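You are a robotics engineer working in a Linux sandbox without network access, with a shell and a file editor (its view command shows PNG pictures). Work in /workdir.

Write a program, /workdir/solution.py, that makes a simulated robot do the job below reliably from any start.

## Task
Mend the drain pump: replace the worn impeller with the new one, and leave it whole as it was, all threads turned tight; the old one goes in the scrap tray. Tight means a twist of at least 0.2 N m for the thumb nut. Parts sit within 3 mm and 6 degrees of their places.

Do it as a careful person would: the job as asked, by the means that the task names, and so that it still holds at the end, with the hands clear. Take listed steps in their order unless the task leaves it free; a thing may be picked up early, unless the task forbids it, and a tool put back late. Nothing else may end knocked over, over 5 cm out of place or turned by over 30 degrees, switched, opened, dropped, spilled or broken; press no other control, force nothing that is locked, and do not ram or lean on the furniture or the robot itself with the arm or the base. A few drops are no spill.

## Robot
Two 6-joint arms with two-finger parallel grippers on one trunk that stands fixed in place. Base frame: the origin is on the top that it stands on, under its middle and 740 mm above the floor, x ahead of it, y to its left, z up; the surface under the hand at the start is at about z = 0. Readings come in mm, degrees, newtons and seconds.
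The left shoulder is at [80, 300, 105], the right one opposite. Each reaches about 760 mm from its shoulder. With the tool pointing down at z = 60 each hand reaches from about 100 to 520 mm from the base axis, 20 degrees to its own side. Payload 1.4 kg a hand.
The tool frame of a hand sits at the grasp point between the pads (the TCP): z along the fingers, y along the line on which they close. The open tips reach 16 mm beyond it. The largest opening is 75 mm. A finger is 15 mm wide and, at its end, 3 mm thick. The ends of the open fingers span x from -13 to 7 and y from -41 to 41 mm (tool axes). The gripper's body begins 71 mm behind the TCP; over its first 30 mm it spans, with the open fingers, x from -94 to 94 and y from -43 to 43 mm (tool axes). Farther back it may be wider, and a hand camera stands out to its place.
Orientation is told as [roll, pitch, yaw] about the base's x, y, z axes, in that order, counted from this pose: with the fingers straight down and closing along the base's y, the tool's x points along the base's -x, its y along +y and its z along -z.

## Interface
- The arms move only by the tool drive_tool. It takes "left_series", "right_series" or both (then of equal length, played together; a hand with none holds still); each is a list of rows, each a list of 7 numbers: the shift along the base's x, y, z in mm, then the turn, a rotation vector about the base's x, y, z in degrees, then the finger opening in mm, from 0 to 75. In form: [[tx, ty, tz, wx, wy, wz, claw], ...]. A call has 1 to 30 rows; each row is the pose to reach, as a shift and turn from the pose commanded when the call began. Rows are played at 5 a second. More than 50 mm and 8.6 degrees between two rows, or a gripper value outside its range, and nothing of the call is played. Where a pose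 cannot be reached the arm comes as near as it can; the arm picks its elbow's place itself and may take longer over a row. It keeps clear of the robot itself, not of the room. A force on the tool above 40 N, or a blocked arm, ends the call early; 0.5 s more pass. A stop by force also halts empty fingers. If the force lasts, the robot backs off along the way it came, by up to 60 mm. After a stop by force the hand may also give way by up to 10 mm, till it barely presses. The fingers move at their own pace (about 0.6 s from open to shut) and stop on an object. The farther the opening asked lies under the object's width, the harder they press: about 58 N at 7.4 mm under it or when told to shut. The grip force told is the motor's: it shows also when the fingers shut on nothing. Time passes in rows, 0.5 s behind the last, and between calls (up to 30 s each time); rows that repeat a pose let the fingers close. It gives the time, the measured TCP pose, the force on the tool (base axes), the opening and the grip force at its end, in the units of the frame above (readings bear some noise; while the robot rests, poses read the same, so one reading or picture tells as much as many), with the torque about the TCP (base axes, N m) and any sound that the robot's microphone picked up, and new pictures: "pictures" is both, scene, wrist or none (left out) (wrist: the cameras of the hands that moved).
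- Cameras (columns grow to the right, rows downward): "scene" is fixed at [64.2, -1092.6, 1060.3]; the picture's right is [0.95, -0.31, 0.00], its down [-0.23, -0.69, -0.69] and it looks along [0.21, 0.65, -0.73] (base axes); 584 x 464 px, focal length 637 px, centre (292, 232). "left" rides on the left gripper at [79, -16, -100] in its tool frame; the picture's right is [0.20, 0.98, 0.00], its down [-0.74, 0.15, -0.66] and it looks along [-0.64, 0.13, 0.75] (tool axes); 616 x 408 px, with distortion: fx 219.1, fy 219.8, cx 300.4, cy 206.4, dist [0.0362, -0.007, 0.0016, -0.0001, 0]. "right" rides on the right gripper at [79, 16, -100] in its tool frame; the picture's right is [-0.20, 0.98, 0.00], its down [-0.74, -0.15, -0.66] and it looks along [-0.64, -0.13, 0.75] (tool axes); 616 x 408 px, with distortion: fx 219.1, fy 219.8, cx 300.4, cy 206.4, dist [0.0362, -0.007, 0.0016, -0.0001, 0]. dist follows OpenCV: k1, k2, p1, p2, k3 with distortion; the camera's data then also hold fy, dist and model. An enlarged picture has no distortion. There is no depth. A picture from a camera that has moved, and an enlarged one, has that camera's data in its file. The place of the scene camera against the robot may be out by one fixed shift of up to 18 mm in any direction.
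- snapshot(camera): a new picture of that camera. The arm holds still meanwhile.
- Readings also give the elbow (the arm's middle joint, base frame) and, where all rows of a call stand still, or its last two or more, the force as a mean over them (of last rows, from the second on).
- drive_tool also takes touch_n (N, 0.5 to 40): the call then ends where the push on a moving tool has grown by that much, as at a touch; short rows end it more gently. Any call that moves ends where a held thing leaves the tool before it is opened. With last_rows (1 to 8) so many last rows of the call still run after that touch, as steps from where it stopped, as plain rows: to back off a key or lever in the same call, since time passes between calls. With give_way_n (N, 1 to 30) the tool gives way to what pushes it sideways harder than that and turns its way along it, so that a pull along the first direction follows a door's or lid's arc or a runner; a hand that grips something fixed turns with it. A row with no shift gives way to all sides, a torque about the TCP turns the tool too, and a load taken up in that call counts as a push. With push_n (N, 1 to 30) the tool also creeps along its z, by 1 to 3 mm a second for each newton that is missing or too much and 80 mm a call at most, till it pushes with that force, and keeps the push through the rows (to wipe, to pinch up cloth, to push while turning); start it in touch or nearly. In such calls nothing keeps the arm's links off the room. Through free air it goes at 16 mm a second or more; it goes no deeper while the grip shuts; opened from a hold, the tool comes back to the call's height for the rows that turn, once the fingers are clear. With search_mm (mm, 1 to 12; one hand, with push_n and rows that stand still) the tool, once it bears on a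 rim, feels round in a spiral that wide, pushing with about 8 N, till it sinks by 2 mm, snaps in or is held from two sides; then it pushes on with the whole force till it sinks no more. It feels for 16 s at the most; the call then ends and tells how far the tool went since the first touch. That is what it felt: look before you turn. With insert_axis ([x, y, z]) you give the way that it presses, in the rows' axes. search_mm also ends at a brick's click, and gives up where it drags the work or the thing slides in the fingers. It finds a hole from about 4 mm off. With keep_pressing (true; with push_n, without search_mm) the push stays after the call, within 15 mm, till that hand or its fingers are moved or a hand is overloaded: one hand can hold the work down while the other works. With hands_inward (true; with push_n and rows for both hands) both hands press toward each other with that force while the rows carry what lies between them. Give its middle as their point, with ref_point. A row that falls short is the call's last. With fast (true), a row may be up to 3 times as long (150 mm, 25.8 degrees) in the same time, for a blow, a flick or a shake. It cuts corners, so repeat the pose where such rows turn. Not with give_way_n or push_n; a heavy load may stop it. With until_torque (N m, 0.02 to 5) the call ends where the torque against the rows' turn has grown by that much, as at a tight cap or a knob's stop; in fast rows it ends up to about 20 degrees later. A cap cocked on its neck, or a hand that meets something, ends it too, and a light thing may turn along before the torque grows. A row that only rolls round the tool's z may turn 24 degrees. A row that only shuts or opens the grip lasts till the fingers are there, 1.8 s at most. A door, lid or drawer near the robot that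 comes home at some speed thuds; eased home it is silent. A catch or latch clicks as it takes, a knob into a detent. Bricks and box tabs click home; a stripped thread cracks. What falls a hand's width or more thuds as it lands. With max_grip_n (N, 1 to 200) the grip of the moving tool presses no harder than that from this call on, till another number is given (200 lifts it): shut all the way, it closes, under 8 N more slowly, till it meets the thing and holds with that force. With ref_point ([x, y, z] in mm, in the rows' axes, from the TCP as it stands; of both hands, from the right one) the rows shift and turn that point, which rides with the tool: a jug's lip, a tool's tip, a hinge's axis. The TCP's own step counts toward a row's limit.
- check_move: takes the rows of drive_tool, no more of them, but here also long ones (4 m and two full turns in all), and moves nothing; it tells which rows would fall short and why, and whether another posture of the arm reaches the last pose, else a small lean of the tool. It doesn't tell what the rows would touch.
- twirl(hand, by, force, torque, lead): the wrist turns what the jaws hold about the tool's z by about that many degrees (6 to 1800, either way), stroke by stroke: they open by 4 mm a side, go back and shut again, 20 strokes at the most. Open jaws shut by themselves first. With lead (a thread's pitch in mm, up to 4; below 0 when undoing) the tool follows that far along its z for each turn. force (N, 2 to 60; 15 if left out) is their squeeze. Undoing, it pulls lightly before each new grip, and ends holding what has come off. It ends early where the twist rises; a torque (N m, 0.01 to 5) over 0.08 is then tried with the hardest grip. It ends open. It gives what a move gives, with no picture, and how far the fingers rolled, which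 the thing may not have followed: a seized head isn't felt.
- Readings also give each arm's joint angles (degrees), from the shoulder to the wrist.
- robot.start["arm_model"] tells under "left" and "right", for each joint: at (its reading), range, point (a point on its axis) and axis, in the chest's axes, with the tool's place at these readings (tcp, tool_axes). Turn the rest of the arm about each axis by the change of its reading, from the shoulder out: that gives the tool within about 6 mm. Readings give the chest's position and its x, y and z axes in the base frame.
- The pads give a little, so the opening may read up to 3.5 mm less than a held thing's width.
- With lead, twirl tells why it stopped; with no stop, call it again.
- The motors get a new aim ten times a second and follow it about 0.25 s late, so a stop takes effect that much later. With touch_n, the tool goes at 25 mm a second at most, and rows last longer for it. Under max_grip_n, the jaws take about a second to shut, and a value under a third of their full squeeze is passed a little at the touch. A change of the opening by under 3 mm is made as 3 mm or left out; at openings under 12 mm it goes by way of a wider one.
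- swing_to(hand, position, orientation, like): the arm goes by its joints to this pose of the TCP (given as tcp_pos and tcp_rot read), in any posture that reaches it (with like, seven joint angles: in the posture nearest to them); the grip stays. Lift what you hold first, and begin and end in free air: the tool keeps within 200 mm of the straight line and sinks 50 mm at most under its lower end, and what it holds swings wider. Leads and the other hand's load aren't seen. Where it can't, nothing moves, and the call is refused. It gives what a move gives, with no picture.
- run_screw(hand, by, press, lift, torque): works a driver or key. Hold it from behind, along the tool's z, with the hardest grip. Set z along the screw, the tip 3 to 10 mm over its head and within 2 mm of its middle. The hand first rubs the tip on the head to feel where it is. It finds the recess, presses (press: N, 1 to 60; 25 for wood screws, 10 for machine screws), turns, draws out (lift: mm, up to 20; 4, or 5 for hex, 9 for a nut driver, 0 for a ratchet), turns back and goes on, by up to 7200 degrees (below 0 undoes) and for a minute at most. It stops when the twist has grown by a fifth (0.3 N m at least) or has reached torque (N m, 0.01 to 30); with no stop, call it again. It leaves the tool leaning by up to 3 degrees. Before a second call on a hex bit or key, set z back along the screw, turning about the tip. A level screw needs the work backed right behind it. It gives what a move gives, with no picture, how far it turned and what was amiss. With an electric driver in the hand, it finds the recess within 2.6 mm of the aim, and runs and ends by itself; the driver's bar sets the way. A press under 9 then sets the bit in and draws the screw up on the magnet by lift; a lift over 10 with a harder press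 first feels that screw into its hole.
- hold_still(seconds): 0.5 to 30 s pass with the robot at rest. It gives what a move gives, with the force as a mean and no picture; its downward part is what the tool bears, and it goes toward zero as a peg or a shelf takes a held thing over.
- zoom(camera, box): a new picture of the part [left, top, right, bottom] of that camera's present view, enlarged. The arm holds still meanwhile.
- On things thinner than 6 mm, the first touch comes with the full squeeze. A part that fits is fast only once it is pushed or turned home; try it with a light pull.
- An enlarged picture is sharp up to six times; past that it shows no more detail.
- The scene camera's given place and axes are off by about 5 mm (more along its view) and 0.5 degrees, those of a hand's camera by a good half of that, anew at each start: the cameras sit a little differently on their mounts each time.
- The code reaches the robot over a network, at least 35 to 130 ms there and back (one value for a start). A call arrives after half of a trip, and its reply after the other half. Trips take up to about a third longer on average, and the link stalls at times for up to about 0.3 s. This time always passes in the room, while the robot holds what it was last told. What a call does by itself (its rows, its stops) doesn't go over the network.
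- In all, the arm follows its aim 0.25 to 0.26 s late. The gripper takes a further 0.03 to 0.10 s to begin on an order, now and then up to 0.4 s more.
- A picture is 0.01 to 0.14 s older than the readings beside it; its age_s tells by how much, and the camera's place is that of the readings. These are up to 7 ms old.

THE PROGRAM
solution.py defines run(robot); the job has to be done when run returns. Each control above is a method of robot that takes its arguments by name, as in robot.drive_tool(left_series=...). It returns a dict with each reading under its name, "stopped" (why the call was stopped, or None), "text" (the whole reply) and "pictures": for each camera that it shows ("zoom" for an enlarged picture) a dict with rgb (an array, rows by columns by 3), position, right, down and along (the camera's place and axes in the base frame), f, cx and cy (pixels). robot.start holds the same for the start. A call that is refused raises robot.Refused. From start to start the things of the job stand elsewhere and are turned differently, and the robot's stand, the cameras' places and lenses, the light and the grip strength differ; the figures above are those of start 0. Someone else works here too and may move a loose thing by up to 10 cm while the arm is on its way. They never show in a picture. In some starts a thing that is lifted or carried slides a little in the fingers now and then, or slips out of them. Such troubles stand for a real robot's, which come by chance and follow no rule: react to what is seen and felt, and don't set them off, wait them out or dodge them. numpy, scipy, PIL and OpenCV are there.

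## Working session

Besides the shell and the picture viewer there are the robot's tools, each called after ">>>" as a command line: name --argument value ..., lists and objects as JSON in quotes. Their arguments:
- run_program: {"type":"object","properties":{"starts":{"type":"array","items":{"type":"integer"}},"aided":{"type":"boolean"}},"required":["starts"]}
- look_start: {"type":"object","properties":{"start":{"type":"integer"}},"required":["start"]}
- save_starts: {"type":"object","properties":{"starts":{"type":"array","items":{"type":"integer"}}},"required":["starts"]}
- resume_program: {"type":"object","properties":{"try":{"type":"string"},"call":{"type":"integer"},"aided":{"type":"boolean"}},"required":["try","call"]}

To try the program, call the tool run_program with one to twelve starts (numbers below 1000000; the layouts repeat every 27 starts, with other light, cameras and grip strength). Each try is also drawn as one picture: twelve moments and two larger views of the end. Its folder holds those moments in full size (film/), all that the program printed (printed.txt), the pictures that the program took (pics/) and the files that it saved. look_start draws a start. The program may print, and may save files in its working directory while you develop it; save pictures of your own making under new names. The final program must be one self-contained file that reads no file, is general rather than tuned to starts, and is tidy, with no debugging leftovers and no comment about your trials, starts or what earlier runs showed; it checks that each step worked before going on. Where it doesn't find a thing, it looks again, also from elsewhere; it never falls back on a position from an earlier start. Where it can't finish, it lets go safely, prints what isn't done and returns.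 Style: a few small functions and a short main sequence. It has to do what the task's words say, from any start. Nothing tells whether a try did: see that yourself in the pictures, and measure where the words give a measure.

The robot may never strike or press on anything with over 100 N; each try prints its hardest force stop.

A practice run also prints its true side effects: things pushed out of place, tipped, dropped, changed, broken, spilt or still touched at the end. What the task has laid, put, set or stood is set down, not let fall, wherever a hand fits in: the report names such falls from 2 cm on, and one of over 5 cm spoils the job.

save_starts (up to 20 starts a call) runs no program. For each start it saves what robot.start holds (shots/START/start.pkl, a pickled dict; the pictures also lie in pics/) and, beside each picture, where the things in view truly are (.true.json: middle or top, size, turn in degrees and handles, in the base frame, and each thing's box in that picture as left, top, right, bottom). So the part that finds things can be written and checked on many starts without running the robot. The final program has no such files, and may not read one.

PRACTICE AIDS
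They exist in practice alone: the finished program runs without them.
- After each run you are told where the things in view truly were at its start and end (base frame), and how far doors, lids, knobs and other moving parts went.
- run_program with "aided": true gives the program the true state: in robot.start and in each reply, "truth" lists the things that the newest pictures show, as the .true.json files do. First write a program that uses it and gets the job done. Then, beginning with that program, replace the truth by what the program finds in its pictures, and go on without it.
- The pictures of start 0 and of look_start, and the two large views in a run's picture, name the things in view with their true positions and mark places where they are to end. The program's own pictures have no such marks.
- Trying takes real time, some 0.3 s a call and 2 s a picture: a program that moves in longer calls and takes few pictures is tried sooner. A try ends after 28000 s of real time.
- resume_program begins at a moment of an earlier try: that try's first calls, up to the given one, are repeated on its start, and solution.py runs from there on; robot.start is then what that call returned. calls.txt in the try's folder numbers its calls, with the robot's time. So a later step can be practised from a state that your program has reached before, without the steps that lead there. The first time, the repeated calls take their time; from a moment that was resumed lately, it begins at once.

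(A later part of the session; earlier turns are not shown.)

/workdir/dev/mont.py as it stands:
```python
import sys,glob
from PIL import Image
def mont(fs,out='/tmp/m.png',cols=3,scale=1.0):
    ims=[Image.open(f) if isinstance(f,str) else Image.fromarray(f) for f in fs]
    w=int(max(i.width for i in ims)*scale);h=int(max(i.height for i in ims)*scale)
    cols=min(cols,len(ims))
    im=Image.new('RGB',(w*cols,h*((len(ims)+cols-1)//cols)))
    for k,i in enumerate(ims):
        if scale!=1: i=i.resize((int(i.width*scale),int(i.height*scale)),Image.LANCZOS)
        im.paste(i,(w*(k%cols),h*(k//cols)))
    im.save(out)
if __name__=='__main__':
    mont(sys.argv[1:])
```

```bash
cd /workdir && cat dev/devtools.py; cat dev/show.py; cat dev/lib.py; cat dev/build.sh
```

```text
# ---- dev tools
import pickle, time
from PIL import Image
np.set_printoptions(precision=1, suppress=True, linewidth=220)
DEV = dict(n=0, view=None, truth=[], t0=time.time(), calls=0)
def note(*x):
    with open('log.txt', 'a') as f:
        print(*[round(float(v), 2) if isinstance(v, (float, np.floating)) else v for v in x], file=f)
def mark(view, points, agree):
    if DEV['view'] is not view:
        DEV['view'] = view; DEV['n'] += 1; DEV['im'] = view.rgb.copy()
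    for u, g in zip(view.pixel(points), agree):
        cv2.circle(DEV['im'], (int(round(u[0])), int(round(u[1]))), 1, (0, 255, 0) if g else (255, 0, 255), -1)
    Image.fromarray(DEV['im']).save('fit%03d.jpg' % DEV['n'], quality=80)
def seen_truth(reply):
    DEV['truth'] = reply.get('truth', []); DEV['calls'] += 1
def true(*names):
    return [(*[int(v) for v in x['centre']], int(x['yaw']), x['tilt']) for x in DEV['truth'] if x['name'] in names]
def true_of(part, frame):
    t = true({'pump': 'drain pump motor', 'cover': 'pump cover'}.get(part.name, part.name))
    return min(t, key=lambda x: norm(np.array(x[:2]) - place_of(frame)[:2])) if t else ''
def trace(h, n, options):
    DEV['calls'] += 1
    extra = ' | '.join(l for l in h.reply['text'].split('\n') if not l.startswith(('clock', 'left_', 'right_', 'chest', 'right joints allow', 'left joints allow', 'stops so far')))
    note('    .' if not extra.strip() else '  !!', DEV['calls'], h.reply['clock'], h.name[0], n, h.read('tcp_pos'), 'lag', place_of(h.pose) - place_of(h.aim), 'F', h.read('force'), 'T', (h.read('ft_torque') * 100).astype(int), 'gap', h.gap, float(h.read('gripper_force')), options or '', extra)
def euler(T): return Rotation.from_matrix(T[:3, :3]).as_euler('xyz', degrees=True)
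def save_cell(cell, name=None):
    cams = cell.hands + [cell.scene]; robot = cams[0].robot
    keep = [(c, dict(c.__dict__)) for c in cams]
    for c in cams:
        c.robot = None
        if hasattr(c, 'reply'): c.reply = {k: v for k, v in c.reply.items() if k not in ('pictures', 'arm_model')}
    def plain(o):
        d = dict(o.__dict__)
        for k in ('model', 'rough', 'lens', 'robot'): d.pop(k, None)
        if 'carrier' in d: d['carrier'] = None if o.carrier is None else (cell.parts + cell.hands).index(o.carrier)
        return d
    data = dict(parts=[plain(p) for p in cell.parts], cams=[plain(c) for c in cams], lens=[dict(c.lens.__dict__, rgb=None, looks=None) for c in cams],
                busy=cell.hands.index(cell.busy), bare=np.packbits(cell.bare), clutter=cell.clutter)
    for c, d in keep: c.__dict__.update(d)
    pickle.dump(data, open(name or 'cell%04d.pkl' % DEV['calls'], 'wb'))
def load_cell(robot, path):
    data = pickle.load(open(path, 'rb'))
    class Fake: pass
    fake = Fake(); fake.start = pickle.load(open('/workdir/shots/0/start.pkl', 'rb'))
    cell = Cell(fake)
    for p, d in zip(cell.parts, data['parts']):
        p.local, p.seat, p.lost = d['local'], d['seat'], d['lost']; p.carrier = None if d['carrier'] is None else (cell.parts + cell.hands)[d['carrier']]
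    for c, d, l in zip(cell.hands + [cell.scene], data['cams'], data['lens']):
        c.__dict__.update(d); c.robot = robot; c.lens.__dict__.update(l)
    cell.busy = cell.hands[data['busy']]; cell.clutter = data['clutter']
    cell.bare = np.unpackbits(data['bare'])[:cell.bare.size].reshape(cell.bare.shape).astype(bool)
    return cell
def true_rel(cell, part):
    rel = inv(cell.pump.pose @ part.seat) @ part.pose
    t, p = true_of(part, part.pose), true('drain pump motor')
    out = 'seen %s %s' % (place_of(rel), euler(rel))
    if t and p:
        P = upright(*p[0][:2], 0, p[0][3] * 0 + [x['yaw'] for x in DEV['truth'] if x['name'] == 'drain pump motor'][0])
        out += ' true %s pump %s' % (t, p[0])
    return out
def resume(robot, path, first):
    cell = load_cell(robot, path)
    for step, part in plan(cell)[first:]:
        persist(cell, step, part)
    retire(cell)
    note("DONE")
# show.py run name name ... : montage of pics / fits
import sys,glob; sys.path.insert(0,'/workdir/dev')
from mont import mont
from PIL import Image
import numpy as np
run=sys.argv[1]; ims=[]
for n in sys.argv[2:]:
    if n.startswith('@'): run=n[1:]; continue
    f=glob.glob('/workdir/runs/%s/%s*'%(run,n if n.startswith(('fit','film')) else 'pics/'+n)); f=[x for x in f if x.endswith(('png','jpg'))][0]
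    im=Image.open(f).convert('RGB'); ims.append(np.array(im.resize((560,int(560*im.size[1]/im.size[0])))))
h=max(i.shape[0] for i in ims); ims=[np.pad(i,((0,h-i.shape[0]),(0,0),(0,0))) for i in ims]
mont(ims,cols=min(3,len(ims)))
# offline helpers: exec(open('dev/lib.py').read())
import glob,json,sys,os
sys.path.insert(0,'/workdir/dev')
for _f in sorted(glob.glob('/workdir/src/*.py'))+['/workdir/dev/devtools.py']: exec(compile(open(_f).read(),_f,'exec'))
from mont import mont
from scipy.optimize import least_squares
def note(*x): print(*[round(float(v), 2) if isinstance(v, (float, np.floating)) else v for v in x])
def mark(view,points,agree):
    im=getattr(view,'im',None)
    if im is None: im=view.im=view.rgb.copy()
    for u,g in zip(view.pixel(points),agree): cv2.circle(im,(int(round(u[0])),int(round(u[1]))),1,(0,255,0) if g else (255,0,255),-1)
def load(f):
    p=json.load(open(f.replace('.png','.json'))); p['rgb']=np.array(Image.open(f).convert('RGB')); return p
def bundle(views,build,D,free,rounds=4,slack=(12,4,4),cols=3):
    """views: [View, guess, others]"""
    for it in range(rounds):
        m=build(D); data=[]
        for v in views:
            v[0].im=None
            T,q=fit(v[0],m,v[1],v[2],slack if it==0 else (2,1,1)); v[1]=T
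            if it in (0,rounds-1): print(place_of(T),euler(T),round(q,2))
            sol=placed(T,m); pts,nor,st=visible_edges(v[0],sol,list(v[2])); px=v[0].pixel(pts)
            off,tr=nearest_edges(edge_response(v[0],px,nor,st,10),np.zeros(len(pts)),4 if it<rounds-2 else 2)
            # reference: nearest hull edge of owner
            refs=[]
            cand=[]
            for i,s in enumerate(sol):
                ring=cv2.convexHull(v[0].pixel(s.points).astype(np.float32),returnPoints=False)[:,0]
                cand+=[(i,a,b) for a,b in zip(ring,np.roll(ring,-1))]
            A=np.array([sol[i].points[a] for i,a,b in cand]);B=np.array([sol[i].points[b] for i,a,b in cand])
            for p in pts:
                t=(((p-A)*(B-A)).sum(1)/(((B-A)**2).sum(1)+1e-9)).clip(0,1); k=norm(A+(B-A)*t[:,None]-p,axis=1).argmin(); refs.append((*cand[k],t[k]))
            data.append((refs,px+nor*off[:,None],nor,tr))
        cache={}
        def res(x):
            key=tuple(x[:len(free)])
            if key not in cache:
                m=build({**D,**dict(zip(free,x))}); cache[key]=[np.array([m[i].points[a]*(1-t)+m[i].points[b]*t for i,a,b,t in d[0]]) for d in data]
            out=[]
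            for j,(v,(refs,tg,nor,tr)) in enumerate(zip(views,data)):
                c=x[len(free)+6*j:][:6]; T=pose(c[:3])@swung(v[1],apply(v[1],np.mean(cache[key][j],0)),c[3:])
                out.append(((v[0].pixel(apply(T,cache[key][j]))-tg)*nor).sum(1)*tr)
            return np.concatenate(out+[(x[:len(free)]-[D[k] for k in free])*.5])
        if free:
            s=least_squares(res,np.r_[[D[k] for k in free],np.zeros(6*len(views))],loss='cauchy',f_scale=1.,max_nfev=8,x_scale=1.)
            D.update(zip(free,s.x)); print({k:round(float(D[k]),2) for k in free})
    mont([v[0].im for v in views],cols=cols)
def look_at(view,u,v,r=3): return (view.looks[v-r:v+r+1,u-r:u+r+1].mean((0,1))/LOOK_WEIGHT).round(2).tolist()

DEV['n']=0
def zooms(run):
    return sorted(glob.glob('/workdir/runs/%s/pics/*zoom*.png'%run), key=lambda f:int(os.path.basename(f).split('_')[0]))
import re
def nums(s): return [float(v) for v in re.findall(r'-?\d+\.?\d*', s)]
def seen(run):
    """list of (n, name, q, frame, line index), lines"""
    L=open('/workdir/runs/%s/log.txt'%run).read().split('\n'); out=[]
    for i,l in enumerate(L):
        m=re.match(r'   (see|spot) (\d+) ([a-z ]+) ([\d.]+) \[(.*?)\] \[(.*?)\]',l)
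        if m: out.append((int(m[2]),m[3],float(m[4]),pose(nums(m[5]),Rotation.from_euler('xyz',nums(m[6]),degrees=True).as_matrix()),i))
    return out,L
def last_cell(run):
    return pickle.load(open(sorted(glob.glob('/workdir/runs/%s/cell*.pkl'%run))[-1],'rb'))
def hand_state(L,i):
    while not L[i].startswith(('    .','  !!')): i-=1
    w=L[i].split(); return {'l':0,'r':1}[w[3]], float(L[i].split('gap')[1].split()[0])
def draw_map(cell, dots=(), path='/tmp/m.png'):
    """top view: x up, y left, 0.7 px/mm"""
    im=np.full((680,1120,3),255,np.uint8); P=lambda p:(int(560-p[1]*.7),int(640-p[0]*.7))
    for p in CELLS[cell.bare]: cv2.circle(im,P(p),2,(200,215,235),-1)
    for c in cell.clutter: cv2.circle(im,P(c),4,(int(c[3]*.94),0,int(255-c[3]*.94)),-1)
    for c in cell.posts()[len(cell.clutter):]:
        if c[2]<1000: cv2.circle(im,P(c),int(c[2]*.7),(0,0,0),1)
    for d in dots: cv2.circle(im,P(d),3,(0,160,0),-1)
    Image.fromarray(im).save(path)
def pump_views(run, step, k=0):
    """(view, frame, others, riders model, line) for each sighting of the pump in the k-th such step"""
    S,L=seen(run); Z=zooms(run); data=last_cell(run)
    st=[i for i,l in enumerate(L) if l.startswith('STEP')]
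    mine=[i for i in st if L[i].startswith('STEP '+step)]
    if len(mine)<=k: return
    i0=mine[k]; i1=min([i for i in st if i>i0]+[len(L)])
    cell=load_cell(None,'/workdir/runs/%s/cell%04d.pkl'%(run,int(L[i0].split('call')[1].split()[0])))
    for j,(n,name,q,frame,i) in enumerate(S):
        if not(i0<i<i1 and name=='pump' and L[i].startswith('   see')): continue
        h,gap=hand_state(L,i); c=data['cams'][h]; v=View(load(Z[n-1]),c['correction'])
        others=placed(v.camera@inv(c['mount']@c['correction']),fingers(gap)+PALM)
        riders=[s for r in cell.parts if r.carrier is cell.pump for s in placed(r.local,r.model)]
        if step.startswith('mount') and j+1<len(S) and S[j+1][0]==n:
            m={p.name:p.model for p in cell.parts}[S[j+1][1]]; others=others+placed(S[j+1][3],m)
        yield v,frame,others,riders,q,L[i]
#!/bin/bash
# build.sh [experiment]: dev build; build.sh final: clean build
cd /workdir
if [ "$1" = final ]; then cat src/*.py | grep -v '# dev$' > solution.py
else cat src/*.py dev/devtools.py ${1:+dev/$1.py} > solution.py; fi
python3 -m py_compile solution.py
```

```bash
cd /workdir && python3 dev/show.py 053_start5 fit056 fit057 fit058 fit060 fit061 fit078; sed -n 400,700p runs/053_start5/log.txt | grep -E '^(STEP|TROUBLE|  !!| tumble| aside|  lift)|scrap tray' | cut -c1-230
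```

```text
   see 89 scrap tray 0.65 [402.5 -98.9  -5.3] [ 1.  -3.8 67.3] (395, -99, 14, -111, 0)
STEP fetch thumb nut call 296 675
 tumble 145.41 44.78 left 175.61 rim [-44.7  36.6  84.8  37.5  52.8  57.5] [347.4 -93.7  13. ] jam 3.01
TROUBLE the thumb nut is not where it should be
   see 97 scrap tray 0.83 [ 403.8 -100.4    1.1] [ 1.1 -1.2 67.5] (395, -99, 14, -111, 0)
STEP fetch thumb nut call 318 714
 tumble 363.44 234.0 right 175.06 rim [ 29.    5.1 128.3  15.6 109.2 -28.7] [354.3 -92.7  13.6] jam 213.0
TROUBLE the thumb nut is not where it should be
   see 103 scrap tray 0.66 [400.  -97.7  -3.5] [ 4.7 -1.5 68.1] (395, -99, 14, -111, 0)
STEP fetch thumb nut call 336 747
 tumble 165.56 31.91 right 175.92 rim [ 33.2   1.3 133.   10.6  98.1 -11.4] [346.2 -93.1  14.1] jam 17.11
TROUBLE the thumb nut is not where it should be
TROUBLE the thumb nut is not to be found
TROUBLE the thumb nut is not to be found
TROUBLE the thumb nut is not to be found
```

View /tmp/m.png

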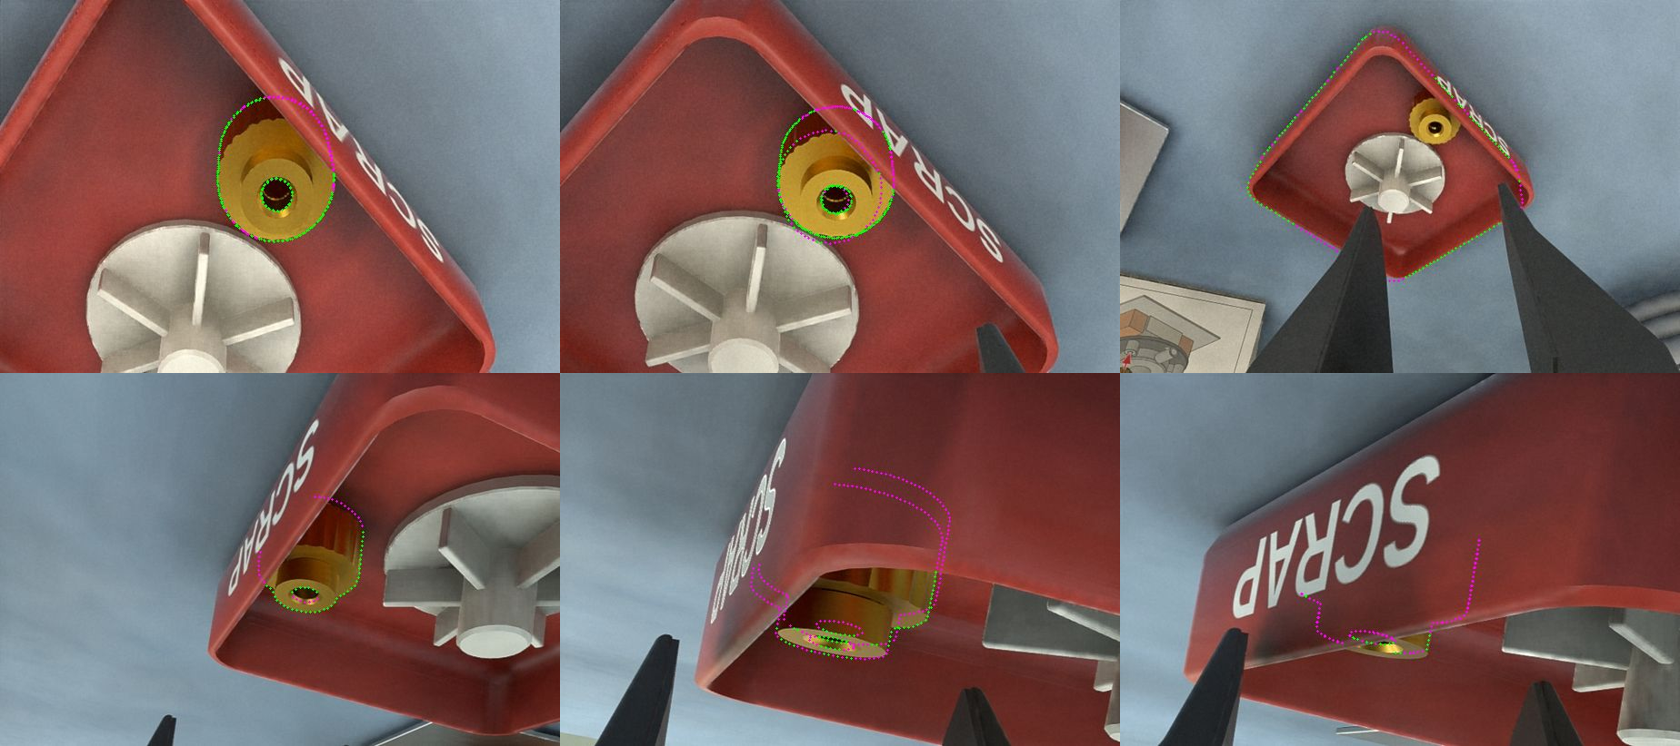

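```bash
cd /workdir && awk '/STEP fetch thumb nut call 336/{f=1} f{print; n++} n>45{exit}' runs/053_start5/log.txt | cut -c1-220
```

```text
STEP fetch thumb nut call 336 747
 plan thumb nut 60738.6 left
 tumble 165.56 31.91 right 175.92 rim [ 33.2   1.3 133.   10.6  98.1 -11.4] [346.2 -93.1  14.1] jam 17.11
 travel right level 90 [346.2 -93.1  67.1] [ 33.2  -3.9 124.8  23.9  98.1 -11.4]
    . 337 542.7 r 7 [342.6 -96.9  74.5] lag [1.1 1.2 1.3] F [2.1 1.5 3.2] T [-7  9 -1] gap 41.8 0.0  
   see 105 thumb nut 0.66 [348.4 -93.7  23.6] [-176.1   -2.5   -0.6] (350, -94, 13, -123, 180)
  miss [  1.7  -1.  -34.4] 0.86 [0. 0. 0. 0. 0. 0.]
    . 339 545.2 r 7 [345.2 -98.   42.6] lag [0.9 0.  2.5] F [-0.7 -0.2  1.7] T [-8  0 -2] gap 41.8 0.1  
   see 106 thumb nut 0.58 [345.5 -94.1  24.9] [-177.1   -0.4   -5.2] (350, -94, 13, -123, 180)
  miss [-4.3 -0.7 -1.2] 5.21 [-0.7  1.9  1.8 -2.   2.6  0.1]
    . 341 547.8 r 7 [339.  -97.1  39.3] lag [-1.8  1.1 -2.3] F [1.9 1.  2.3] T [-12   4   4] gap 41.8 0.0  
   see 107 thumb nut 0.42 [346.3 -94.1  24.6] [-177.6   -0.7  -10.3] (350, -94, 13, -123, 180)
   see 107 thumb nut 0.4 [346.6 -94.1  24.5] [-176.6   -0.1   -5.3] (350, -94, 13, -123, 180)
TROUBLE the thumb nut is not where it should be
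    . 343 549.9 r 1 [338.8 -97.3  38.8] lag [-2.   0.9 -2.8] F [ 0.1 -0.8  1.9] T [-6  2 -1] gap 53.9 0.0  
    . 344 550.9 r 1 [340.  -95.2  87. ] lag [-0.8  3.   0.4] F [ 0.1  0.6 -0.1] T [-2 -5 -1] gap 53.9 0.0 True 
    . 345 551.7 r 0 [341.1 -96.8  86.6] lag [ 0.3  1.4 -0. ] F [0.3 1.8 1.7] T [-6 -1  0] gap 53.9 0.1 sync 
   candidate [350. -90.   0.] 0.43
   spot 108 thumb nut 0.51 [347.2 -94.6  25.8] [-177.    -1.3    5.9] (350, -94, 13, -123, 180)
 travel right level 110 [ 136.2 -495.7  200. ] [-68.7 -15.1  97.6  82.6  90.    0. ]
    . 349 559.6 r 22 [ 133.3 -491.1  208.5] lag [-1.4  0.6  0.3] F [-1.7  0.   0.6] T [ 2 -7  7] gap 53.9 0.0  
 travel right level 90 [ 257.3 -228.2  200. ] [ 20.  -15.1  97.6  82.6  90.   -0. ]
    . 352 564.1 r 17 [ 253.3 -229.9  205.8] lag [-0.  -0.3 -2.4] F [-1.2 -2.2 -3.1] T [-1  3  5] gap 53.9 0.0  
   candidate [355. -90.   0.] 0.46
   spot 109 thumb nut 0.55 [350.4 -93.1  24.7] [-179.2   -0.2   -0.3] (350, -94, 13, -123, 180)
 travel right level 90 [ 195.  -139.1  200. ] [ 50.  -15.1  97.6  82.6  90.    0. ]
    . 356 569.3 r 10 [ 193.4 -142.5  207.6] lag [ 1.2 -0.1 -0.6] F [ 0.1 -1.5 -2.9] T [-3  4  4] gap 53.9 0.1  
   candidate [340. -95.   0.] 0.46
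   spot 110 thumb nut 0.43 [366.2 -87.7   0.1] [179.5  17.7 -89.6] (350, -94, 13, -123, 180)
   candidate [ 570. -280.    0.] 0.35
   spot 111 thumb nut 0.39 [ 569.6 -288.1   23.9] [-179.2   -1.3    0.1] (444, -264, 99, -108, 0)
 travel right level 90 [ 136.2 -495.7  200. ] [-68.7 -15.1  97.6  82.6  90.    0. ]
    . 361 579.1 r 22 [ 131.6 -492.9  205.7] lag [-3.1 -1.2 -2.5] F [ 0.   1.6 -2.8] T [ 2  2 -5] gap 53.9 0.1  
    . 362 581.3 r 7 [ 147.6 -532.9  372.7] lag [-3.5  0.8  1.5] F [ 0.2  0.1 -2.1] T [-5  2 -1] gap 53.9 0.0 True 
    . 363 583.5 l 7 [265.8 297.1 207.3] lag [ 0.1  0.2 -0.9] F [-1.2 -0.6 -0.3] T [-2 -4  0] gap 53.1 0.1 True 
 travel left level 90 [270.  296.9 200. ] [ -0.9 -15.1  97.6  82.6  90.    0. ]
    . 364 585.5 l 7 [265.3 296.9 206.6] lag [-0.4 -0.  -1.6] F [-0.1  0.3  0.4] T [ 0 -4  1] gap 53.1 0.1  
 travel left level 90 [257.3 228.2 200. ] [-20.  -15.1  97.6  82.6  90.    0. ]
    . 367 588.0 l 7 [250.4 229.2 204.7] lag [-2.9 -0.4 -3.5] F [ 0.6  1.7 -0.2] T [ 5  2 -7] gap 53.1 0.1  
   candidate [330. -75.   0.] 0.33
   spot 112 thumb nut 0.41 [334.6 -75.5  23.8] [178.9  -1.    4.9] (350, -94, 13, -123, 180)
 travel left level 90 [195.  139.1 200. ] [-50.  -15.1  97.6  82.6  90.   -0. ]
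    . 371 593.3 l 10 [190.8 144.3 205.7] lag [-1.4  1.9 -2.5] F [-0.8  1.2 -1.7] T [-1 -4 -4] gap 53.1 0.0  
   candidate [345. -85.   0.] 0.32
   spot 113 thumb nut 0.44 [321.1 -55.1  50.7] [-179.7    0.5   -5.2] (350, -94, 13, -123, 180)
 travel left level 90 [270.  296.9 200. ] [ -0.9 -15.1  97.6  82.6  90.    0. ]
```

```bash
cd /workdir && grep -E '^(STEP|TROUBLE|  !!| tumble| aside|  lift)|scrap tray' runs/053_start14/log.txt | cut -c1-200 | sed -n 12,100p
```

```text
STEP fetch thumb nut call 132 389
 tumble 494.25 358.48 right 175.97 rim [ 41.7  -1.  135.6   9.7  95.5  -7.6] [308.9 -63.5  13. ] jam 322.84
TROUBLE the thumb nut is not where it should be
   see 49 scrap tray 0.93 [ 315.3 -114.6    1.5] [ 0.6  0.7 62.2] (307, -112, 14, -121, 0)
STEP fetch thumb nut call 143 403
 tumble 511.28 375.53 right 176.05 rim [ 41.   -0.9 135.6   9.9  96.6  -9.1] [309.9 -64.8  12.8] jam 338.73
TROUBLE the thumb nut is not where it should be
   see 53 scrap tray 0.78 [ 319.2 -116.5    0.8] [ 0.2 -0.7 63.4] (307, -112, 14, -121, 0)
STEP fetch thumb nut call 154 418
 tumble 520.38 419.68 right 176.55 rim [ 37.1  -2.6 140.5   2.7 106.  -18.6] [311.1 -65.2  11.7] jam 351.96
TROUBLE the thumb nut is not where it should be
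   see 57 scrap tray 0.82 [ 303.8 -142.6   14.7] [-3.6  3.7 56.2] (307, -112, 14, -121, 0)
STEP fetch thumb nut call 168 440
 tumble 325.84 226.46 right 171.38 rim [ 36.4 -10.1 143.8   6.  102.8 -14.7] [301.7 -86.2  24.5] jam 165.35
TROUBLE the thumb nut is not where it should be
   see 62 scrap tray 0.78 [ 303.9 -141.4   15.1] [-3.4  3.8 56.1] (307, -112, 14, -121, 0)
STEP fetch thumb nut call 187 470
 tumble 415.95 315.9 right 173.0 rim [ 39.4 -10.9 144.9   4.2  94.9  -5.5] [302.4 -86.7  23.7] jam 230.54
TROUBLE the thumb nut is not where it should be
   see 67 scrap tray 0.82 [ 304.  -142.5   14.7] [-3.7  3.7 56.3] (307, -112, 14, -121, 0)
STEP fetch thumb nut call 206 502
 tumble 398.83 299.59 right 171.04 rim [ 36.3 -10.  143.9   5.7 102.8 -14.6] [302.4 -86.9  23.5] jam 185.3
TROUBLE the thumb nut is not where it should be
   see 72 scrap tray 0.79 [ 304.  -141.6   15.2] [-3.4  3.8 56.1] (307, -112, 14, -121, 0)
STEP fetch thumb nut call 225 531
 tumble 446.01 347.52 right 173.23 rim [ 30.8  -5.6 138.8  13.4 117.2 -34.8] [302.4 -87.   23.5] jam 271.81
TROUBLE the thumb nut is not where it should be
   see 77 scrap tray 0.77 [ 304.2 -141.3   15.1] [-3.4  3.7 56.1] (307, -112, 14, -121, 0)
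STEP fetch thumb nut call 244 563
 tumble 439.12 339.72 right 171.43 rim [ 36.2  -9.9 143.8   5.8 103.  -14.8] [302.5 -86.6  23.6] jam 200.19
TROUBLE the thumb nut is not where it should be
   see 82 scrap tray 0.79 [ 303.7 -141.9   15.3] [-3.4  3.8 56.1] (307, -112, 14, -121, 0)
STEP fetch thumb nut call 263 599
 tumble 443.29 298.82 left 173.08 rim [-40.5  44.7  76.9  60.7  54.1 -86. ] [301.8 -86.8  24.2] jam 272.12
TROUBLE the hand does not come to rest where it should
STEP fetch thumb nut call 287 646
 tumble 376.16 242.86 right 175.0 rim [ 53.4   4.4 128.1  27.   59.8  53.3] [300.  -75.8  11.4] jam 188.26
TROUBLE the thumb nut is not where it should be
   see 97 scrap tray 0.85 [ 304.1 -146.8   14.9] [-3.7  3.7 55.7] (308, -115, 14, -122, 0)
STEP fetch thumb nut call 306 681
 tumble 475.26 332.7 left 173.44 rim [-40.9  46.7  73.5  63.   54.1 -84.5] [302.8 -90.9  23.5] jam 282.38
TROUBLE the thumb nut is not where it should be
   see 106 scrap tray 0.61 [ 312.  -152.2   13.7] [ 0.4  3.9 55.8] (311, -119, 14, -122, 0)
STEP fetch thumb nut call 328 716
 tumble 483.01 319.95 right 172.05 rim [30.5 35.4 84.5 75.4 99.7 31.6] [307.  -95.2  24.9] jam 299.49
TROUBLE the thumb nut is not where it should be
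   see 111 scrap tray 0.86 [ 307.3 -151.1   15.6] [-3.5  3.9 55.7] (311, -119, 14, -122, 0)
STEP fetch thumb nut call 347 743
 tumble 484.84 386.41 right 173.14 rim [ 29.1  -6.3 139.2  13.8 117.4 -35.1] [305.8 -95.3  24.1] jam 283.38
TROUBLE the thumb nut is not where it should be
   see 116 scrap tray 0.79 [ 307.4 -148.9   15.7] [-3.3  3.8 55.7] (311, -119, 14, -122, 0)
STEP fetch thumb nut call 366 776
 tumble 475.69 376.49 right 170.93 rim [ 34.3 -10.3 143.9   6.4 104.2 -16.3] [306.  -94.2  24.1] jam 211.81
TROUBLE the thumb nut is not where it should be
STEP FAILED the thumb nut is not where it should be
STEP unscrew thumb nut call 374 791
  lift 0.5
  lift 0.5
  lift 0.6
  lift 0.8
  lift 7.9
  !! 440 782.6 r 3 [ 438.7 -259.4  178. ] lag [-1.6 -0.5 -0.2] F [-4.6 -0.6 -3.8] T [ 7 -4  6] gap 44.6 0.1  heard: thud
STEP DROP pump call 442
STEP fetch thumb nut call 450 985
 tumble 211.15 73.84 right 176.94 rim [ 29.8  43.4  72.4  75.2  55.5 109. ] [ 453.7 -151.3    5.1] jam 0.0
  lift 3.3
 aside 136.11 109.62 [ 234.8 -530.9   16.3]
 tumble 47.15 14.24 right 91.57 rim [-37.8   2.8 127.7  44.2  54.3  81. ] [ 234.4 -521.8   14.9] jam 0.0
  lift 5.6
 aside 27.35 18.52 [ 304.  -495.1    4.8]
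  lift 5.0
  !! 527 890.6 r 2 [ 470.6 -251.5  170.5] lag [-1.  -0.8  2.3] F [-6.3 -0.6 -3.7] T [ 5 -1  4] gap 44.6 0.0  heard: thud
STEP DROP open call 529
   see 164 scrap tray 0.87 [ 318.7 -119.9    0.6] [ 0.6  0.9 62. ] (311, -119, 14, -122, 0)
STEP fetch thumb nut call 544 1105
 tumble 496.79 364.42 right 176.02 rim [ 33.8  -1.  138.3   6.7 113.3 -28.5] [313.1 -69.7  11.4] jam 296.07
TROUBLE the thumb nut is not where it should be
STEP fetch thumb nut call 550 1118
 tumble 180.59 170.98 right 81.26 rim [ 22.8  34.4  98.   43.2  54.2 -97.4] [ 491.3 -266.2   11. ] jam 0.0
TROUBLE the thumb nut is not where it should be
   see 171 scrap tray 0.93 [ 318.  -120.4    1. ] [ 0.8  0.8 62.1] (311, -119, 14, -122, 0)
STEP fetch thumb nut call 571 1159
 tumble 523.12 389.55 right 176.08 rim [ 39.4  -4.5 142.6   0.5  97.7  -8.6] [312.5 -70.2  12.2] jam 324.27
TROUBLE the thumb nut is not where it should be
STEP fetch thumb nut call 577 1175
 tumble 236.54 229.46 right 80.6 rim [ 22.7  34.9  97.1  43.9  54.2 -96.9] [ 492.6 -267.    11. ] jam 0.0
TROUBLE the thumb nut is not where it should be
   see 178 scrap tray 0.7 [ 324.  -123.7    0.7] [ 0.8 -1.2 64.2] (311, -119, 14, -122, 0)
STEP fetch thumb nut call 598 1212
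```

```bash
cd /workdir && for s in 5 14; do echo == $s; grep -nE 'scrap tray' runs/053_start$s/log.txt | awk -F'(' '{print $1 "|" $2}' | awk -F'|' '$2!=p{print; p=$2}' | cut -c1-200; grep -nE '^(STEP|TROUBLE|SETUP|  !!)' runs/053_start$s/log.txt | tail -22 | cut -c1-250; done; ls runs/053_start14 | grep -v '^fit\|^cell'
```

```text
== 5
75:   see 23 scrap tray 0.88 [393.6 -94.6  -1.4] [ 0.6 -0.1 67.8] |395, -99, 14, -111, 0)
1146:STEP DROP pump call 879
1208:STEP fetch thumb nut call 930 1790
1214:TROUBLE the thumb nut is not where it should be
1262:TROUBLE the thumb nut is not to be found
1316:STEP fetch thumb nut call 1023 1923
1330:TROUBLE the thumb nut is not where it should be
1386:STEP fetch thumb nut call 1079 2004
1396:TROUBLE the thumb nut is not where it should be
1444:TROUBLE the thumb nut is not to be found
1502:STEP fetch thumb nut call 1177 2141
1526:  !! 1190 1845.9 r 30 [ 319.4 -431.9  185.8] lag [ 35.4  56.4 114.3] F [-0.7 -0.1  1.1] T [-1  0  4] gap 20.9 0.0  heard: thud, thud
1527:  !! 1191 1848.7 r 11 [ 283.7 -490.3   70.9] lag [-0.3 -2.  -0.6] F [-2.1  2.2  0.2] T [7 1 0] gap 20.9 0.1  heard: thud, thud, thud, thud
1555:TROUBLE the thumb nut is not where it should be
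1587:TROUBLE the thumb nut is not to be found
1621:TROUBLE the thumb nut is not to be found
1653:TROUBLE the thumb nut is not to be found
1685:TROUBLE the thumb nut is not to be found
1717:TROUBLE the thumb nut is not to be found
1751:TROUBLE the thumb nut is not to be found
1785:TROUBLE the thumb nut is not to be found
1827:TROUBLE the thumb nut is not to be found
1828:STEP FAILED the thumb nut is not to be found
== 14
26:   spot 9 scrap tray 0.85 [ 308.5 -153.3   20.5] [-3.5  2.2 56.4] |307, -112, 14, -121, 0)
458:   see 97 scrap tray 0.85 [ 304.1 -146.8   14.9] [-3.7  3.7 55.7] |308, -115, 14, -122, 0)
491:   see 106 scrap tray 0.61 [ 312.  -152.2   13.7] [ 0.4  3.9 55.8] |311, -119, 14, -122, 0)
958:   see 190 scrap tray 0.12 [ 313.  -137.4    8.9] [ 0.2 -2.4 64.6] |284, -110, 14, -146, 0)
1057:   see 211 scrap tray 0.11 [ 310.8 -125.9   21.7] [-0.1  0.5 63.7] |297, -111, 14, -151, 0)
1148:   see 229 scrap tray 0.16 [ 334.1 -138.6    6.6] [ 1.5 -3.4 64.9] |297, -111, 14, -152, 0)
1387:   see 268 scrap tray 0.02 [ 324.  -123.9    0.7] [ 0.6 -0.9 64.2] |364, -503, 14, -66, 0)
1553:  !! 1050 1668.9 l 1 [184.4  10.9 193.5] lag [ -0.6  -0.8 -11.9] F [ 0.8  1.  -2.3] T [-4  7 -3] gap 74.9 0.0 True left hand out of reach, approached as far as the arm can: row 1 (row 1: the arm would meet the other arm; short by 17.0 mm and 3.0
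1555:STEP fetch thumb nut call 1051 1988
1558:  !! 1052 1671.4 l 27 [184.4  11.1 193.8] lag [ -81.3 -285.7  -14.4] F [-0.5 -1.6 -0.3] T [ 2  3 -1] gap 74.9 0.0  left hand out of reach, approached as far as the arm can: row 1 (row 1: the arm would meet the other arm; short by 25.0 mm and 4.0
1559:TROUBLE the left arm stopped (out of reach)
1561:  !! 1054 1673.0 l 1 [184.4  11.2 193.8] lag [  0.5  -1.  -44.5] F [ 0.4 -1.5 -0.7] T [-2  5 -2] gap 74.9 0.1 True left hand out of reach, approached as far as the arm can: row 1 (row 1: the arm would meet the other arm; short by 50.0 mm and 10.
1563:STEP fetch thumb nut call 1055 1991
1566:  !! 1056 1675.5 l 27 [184.3  11.2 193.9] lag [ -81.4 -285.6  -14.3] F [ 0.2 -1.5 -1.2] T [-1  4 -4] gap 74.9 0.0  left hand out of reach, approached as far as the arm can: row 1 (row 1: the arm would meet the other arm; short by 24.0 mm and 4.0
1567:TROUBLE the left arm stopped (out of reach)
1569:  !! 1058 1677.1 l 1 [184.3  11.1 194. ] lag [  0.5  -1.2 -44.4] F [ 0.9 -0.3 -0.1] T [ 6  3 -3] gap 74.9 0.2 True left hand out of reach, approached as far as the arm can: row 1 (row 1: the arm would meet the other arm; short by 50.0 mm and 10.
1571:STEP fetch thumb nut call 1059 1994
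1574:  !! 1060 1679.5 l 27 [184.3  11.1 194. ] lag [ -81.4 -285.7  -14.2] F [-0.1  0.8 -2.2] T [ 2  3 -2] gap 74.9 0.0  left hand out of reach, approached as far as the arm can: row 1 (row 1: the arm would meet the other arm; short by 24.0 mm and 4.0
1575:TROUBLE the left arm stopped (out of reach)
1577:  !! 1062 1681.2 l 1 [184.4  11.1 194.1] lag [  0.6  -1.1 -44.4] F [ 1.  -1.5 -1.5] T [ 0  1 -2] gap 74.9 0.1 True left hand out of reach, approached as far as the arm can: row 1 (row 1: the arm would meet the other arm; short by 50.0 mm and 10.
1579:STEP fetch thumb nut call 1063 1997
1582:  !! 1064 1683.6 l 27 [184.7  11.3 194.1] lag [ -81.  -285.5  -14.1] F [ 0.6  1.5 -1.4] T [-1  0 -2] gap 74.9 0.1  left hand out of reach, approached as far as the arm can: row 1 (row 1: the arm would meet the other arm; short by 25.0 mm and 4.0
1583:TROUBLE the left arm stopped (out of reach)
1585:  !! 1066 1685.3 l 1 [184.7  11.3 194.2] lag [  0.5  -1.1 -44.4] F [ 0.1  0.9 -1.5] T [0 2 2] gap 74.9 0.0 True left hand out of reach, approached as far as the arm can: row 1 (row 1: the arm would meet the other arm; short by 50.0 mm and 10.0 d
1587:STEP fetch thumb nut call 1067 2000
1590:  !! 1068 1687.7 l 27 [184.3  11.3 194.6] lag [ -81.4 -285.5  -13.6] F [-1.4 -1.4 -0.5] T [3 2 0] gap 74.9 0.0  left hand out of reach, approached as far as the arm can: row 1 (row 1: the arm would meet the other arm; short by 24.0 mm and 4.0 de
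1591:TROUBLE the left arm stopped (out of reach)
1592:STEP FAILED the left arm stopped (out of reach)
1594:  !! 1070 1689.4 l 1 [184.2  11.1 194.7] lag [  0.4  -1.1 -44.4] F [ 0.1 -0.8 -1.1] T [ 0  6 -2] gap 74.9 0.0 True left hand out of reach, approached as far as the arm can: row 1 (row 1: the arm would meet the other arm; short by 50.0 mm and 10.
calls.txt
film
film.png
log.txt
pics
printed.txt
solution.py
```

```bash
cd /workdir && python3 dev/show.py 053_start14 fit043 fit044 fit045 fit046 fit047 fit057; sed -n 175,215p runs/053_start14/log.txt | cut -c1-200
```

```text
  stroke 5.56 [-0.5 -0.3 -0.1] 0.08 [(369, -318, 51, -117, 0)] (418, -344, 105, 167, 0) 361
    . 116 222.6 r 2 [ 415.3 -341.9  115.8] lag [ 0.2 -1.7  0.2] F [-0.1  0.3  1.1] T [-1  6 -5] gap 24.8 25.7  
    . 117 225.2 r 10 [ 419.2 -344.4  117.9] lag [ 6.   2.4 -0.3] F [-3.6  0.7 -2.6] T [-4 -8 -4] gap 24.8 25.8 True 
    . 118 226.4 r 3 [ 414.6 -344.2  125.4] lag [ 1.4  2.6 -1. ] F [-4.   1.4 -2.3] T [ 4 -6 -4] gap 24.8 26.4  
  lift 7.5
    . 119 228.0 r 5 [ 414.2 -343.8  143.2] lag [ 1.   3.  -0.2] F [-4.5  0.4 -2.2] T [ 4 -2 -3] gap 24.8 25.4  
    . 120 229.1 r 1 [ 413.7 -343.9  143.2] lag [ 0.5  2.9 -0.2] F [-4.6  0.1 -3. ] T [-2 -5 -6] gap 24.8 51.7  
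 travel right level 170 [ 348.  -112.5   90. ] [33.1 10.6 98.4 56.  90.   0. ]
    . 121 232.8 r 15 [ 345.6 -113.6   95.3] lag [ 1.1  1.2 -2.9] F [2.3 1.  2.3] T [-6 11  6] gap 24.8 52.2  
    . 122 234.0 r 2 [ 345.9 -114.1   95.3] lag [ 1.4  0.7 -2.9] F [0.1 0.6 0. ] T [-1 -1  5] gap 44.6 0.1  
    . 123 237.4 r 1 [ 345.9 -114.3   95.1] lag [ 1.4  0.5 -3.1] F [1.1 0.6 1.1] T [-1  6  3] gap 44.6 0.0  
    . 124 238.2 r 0 [ 345.6 -113.9   95.3] lag [ 1.1  0.9 -2.9] F [ 2.9  1.1 -0.5] T [3 0 1] gap 44.6 0.1 sync 
STEP DROP tray call 124
   candidate [315. -65.   0.] 0.46
   spot 43 thumb nut 0.82 [305.8 -67.8  23.3] [-177.6   -1.8   -0.9] (307, -62, 13, -103, 180)
   candidate [300. -70.   0.] 1.0
 close-up [300. -70.   0.] 10.0
 travel right level 90 [300. -70. 100.] [43.8 12.8 93.2 64.  90.  -0. ]
    . 128 241.3 r 7 [297.1 -72.6 108.7] lag [-0.3 -0.2  0.2] F [-3.  -4.6 -2.3] T [ 2 -1  2] gap 44.6 0.1  
   candidate [310. -60.   0.] 0.43
   spot 44 thumb nut 0.81 [308.4 -63.6  25. ] [-179.3   -3.6    0.7] (307, -62, 13, -103, 180)
   see 45 scrap tray 0.89 [ 314.5 -113.5    1.5] [ 0.9  1.  62.4] (307, -112, 14, -121, 0)
   see 46 thumb nut 0.78 [308.1 -63.8  25.6] [-178.6   -3.8    0.5] (307, -62, 13, -103, 180)
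STEP fetch thumb nut call 132 389
 plan thumb nut 63897.76 left
 tumble 494.25 358.48 right 175.97 rim [ 41.7  -1.  135.6   9.7  95.5  -7.6] [308.9 -63.5  13. ] jam 322.84
TROUBLE the thumb nut is not where it should be
    . 133 245.1 r 1 [296.3 -72.8 109.2] lag [-1.1 -0.4  0.7] F [-1.9 -3.4 -1.1] T [ 4 -2  3] gap 56.9 0.1  
    . 134 245.9 r 1 [296.9 -73.4 153.8] lag [-0.5 -1.   0.3] F [-2.6 -2.2 -3.7] T [ 9 -3 -2] gap 56.9 0.1  
    . 135 246.7 r 0 [296.9 -73.3 153.8] lag [-0.5 -0.9  0.3] F [-1.3 -1.4 -1.7] T [-4 -2  1] gap 56.9 0.0 sync 
   candidate [310. -65.   0.] 0.51
   spot 47 thumb nut 0.78 [308.4 -65.6  26.6] [-179.7   -3.     0.3] (307, -62, 13, -103, 180)
   candidate [300. -75.   0.] 1.0
 close-up [300. -75.   0.] 10.0
 travel right level 90 [300. -75. 100.] [43.2 12.  94.1 63.9 90.   0. ]
    . 139 249.8 r 7 [297.5 -77.6 106.4] lag [ 0.1 -0.2 -2.1] F [2.3 2.6 1.7] T [-1  7  2] gap 56.9 0.0  
   candidate [310. -65.   0.] 0.46
   spot 48 thumb nut 0.83 [308.2 -65.9  27.3] [-178.2   -4.5   -0.1] (307, -62, 13, -103, 180)
   see 49 scrap tray 0.93 [ 315.3 -114.6    1.5] [ 0.6  0.7 62.2] (307, -112, 14, -121, 0)
   see 50 thumb nut 0.82 [309.1 -65.1  25.4] [-178.5   -3.6   -0.3] (307, -62, 13, -103, 180)
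STEP fetch thumb nut call 143 403
```

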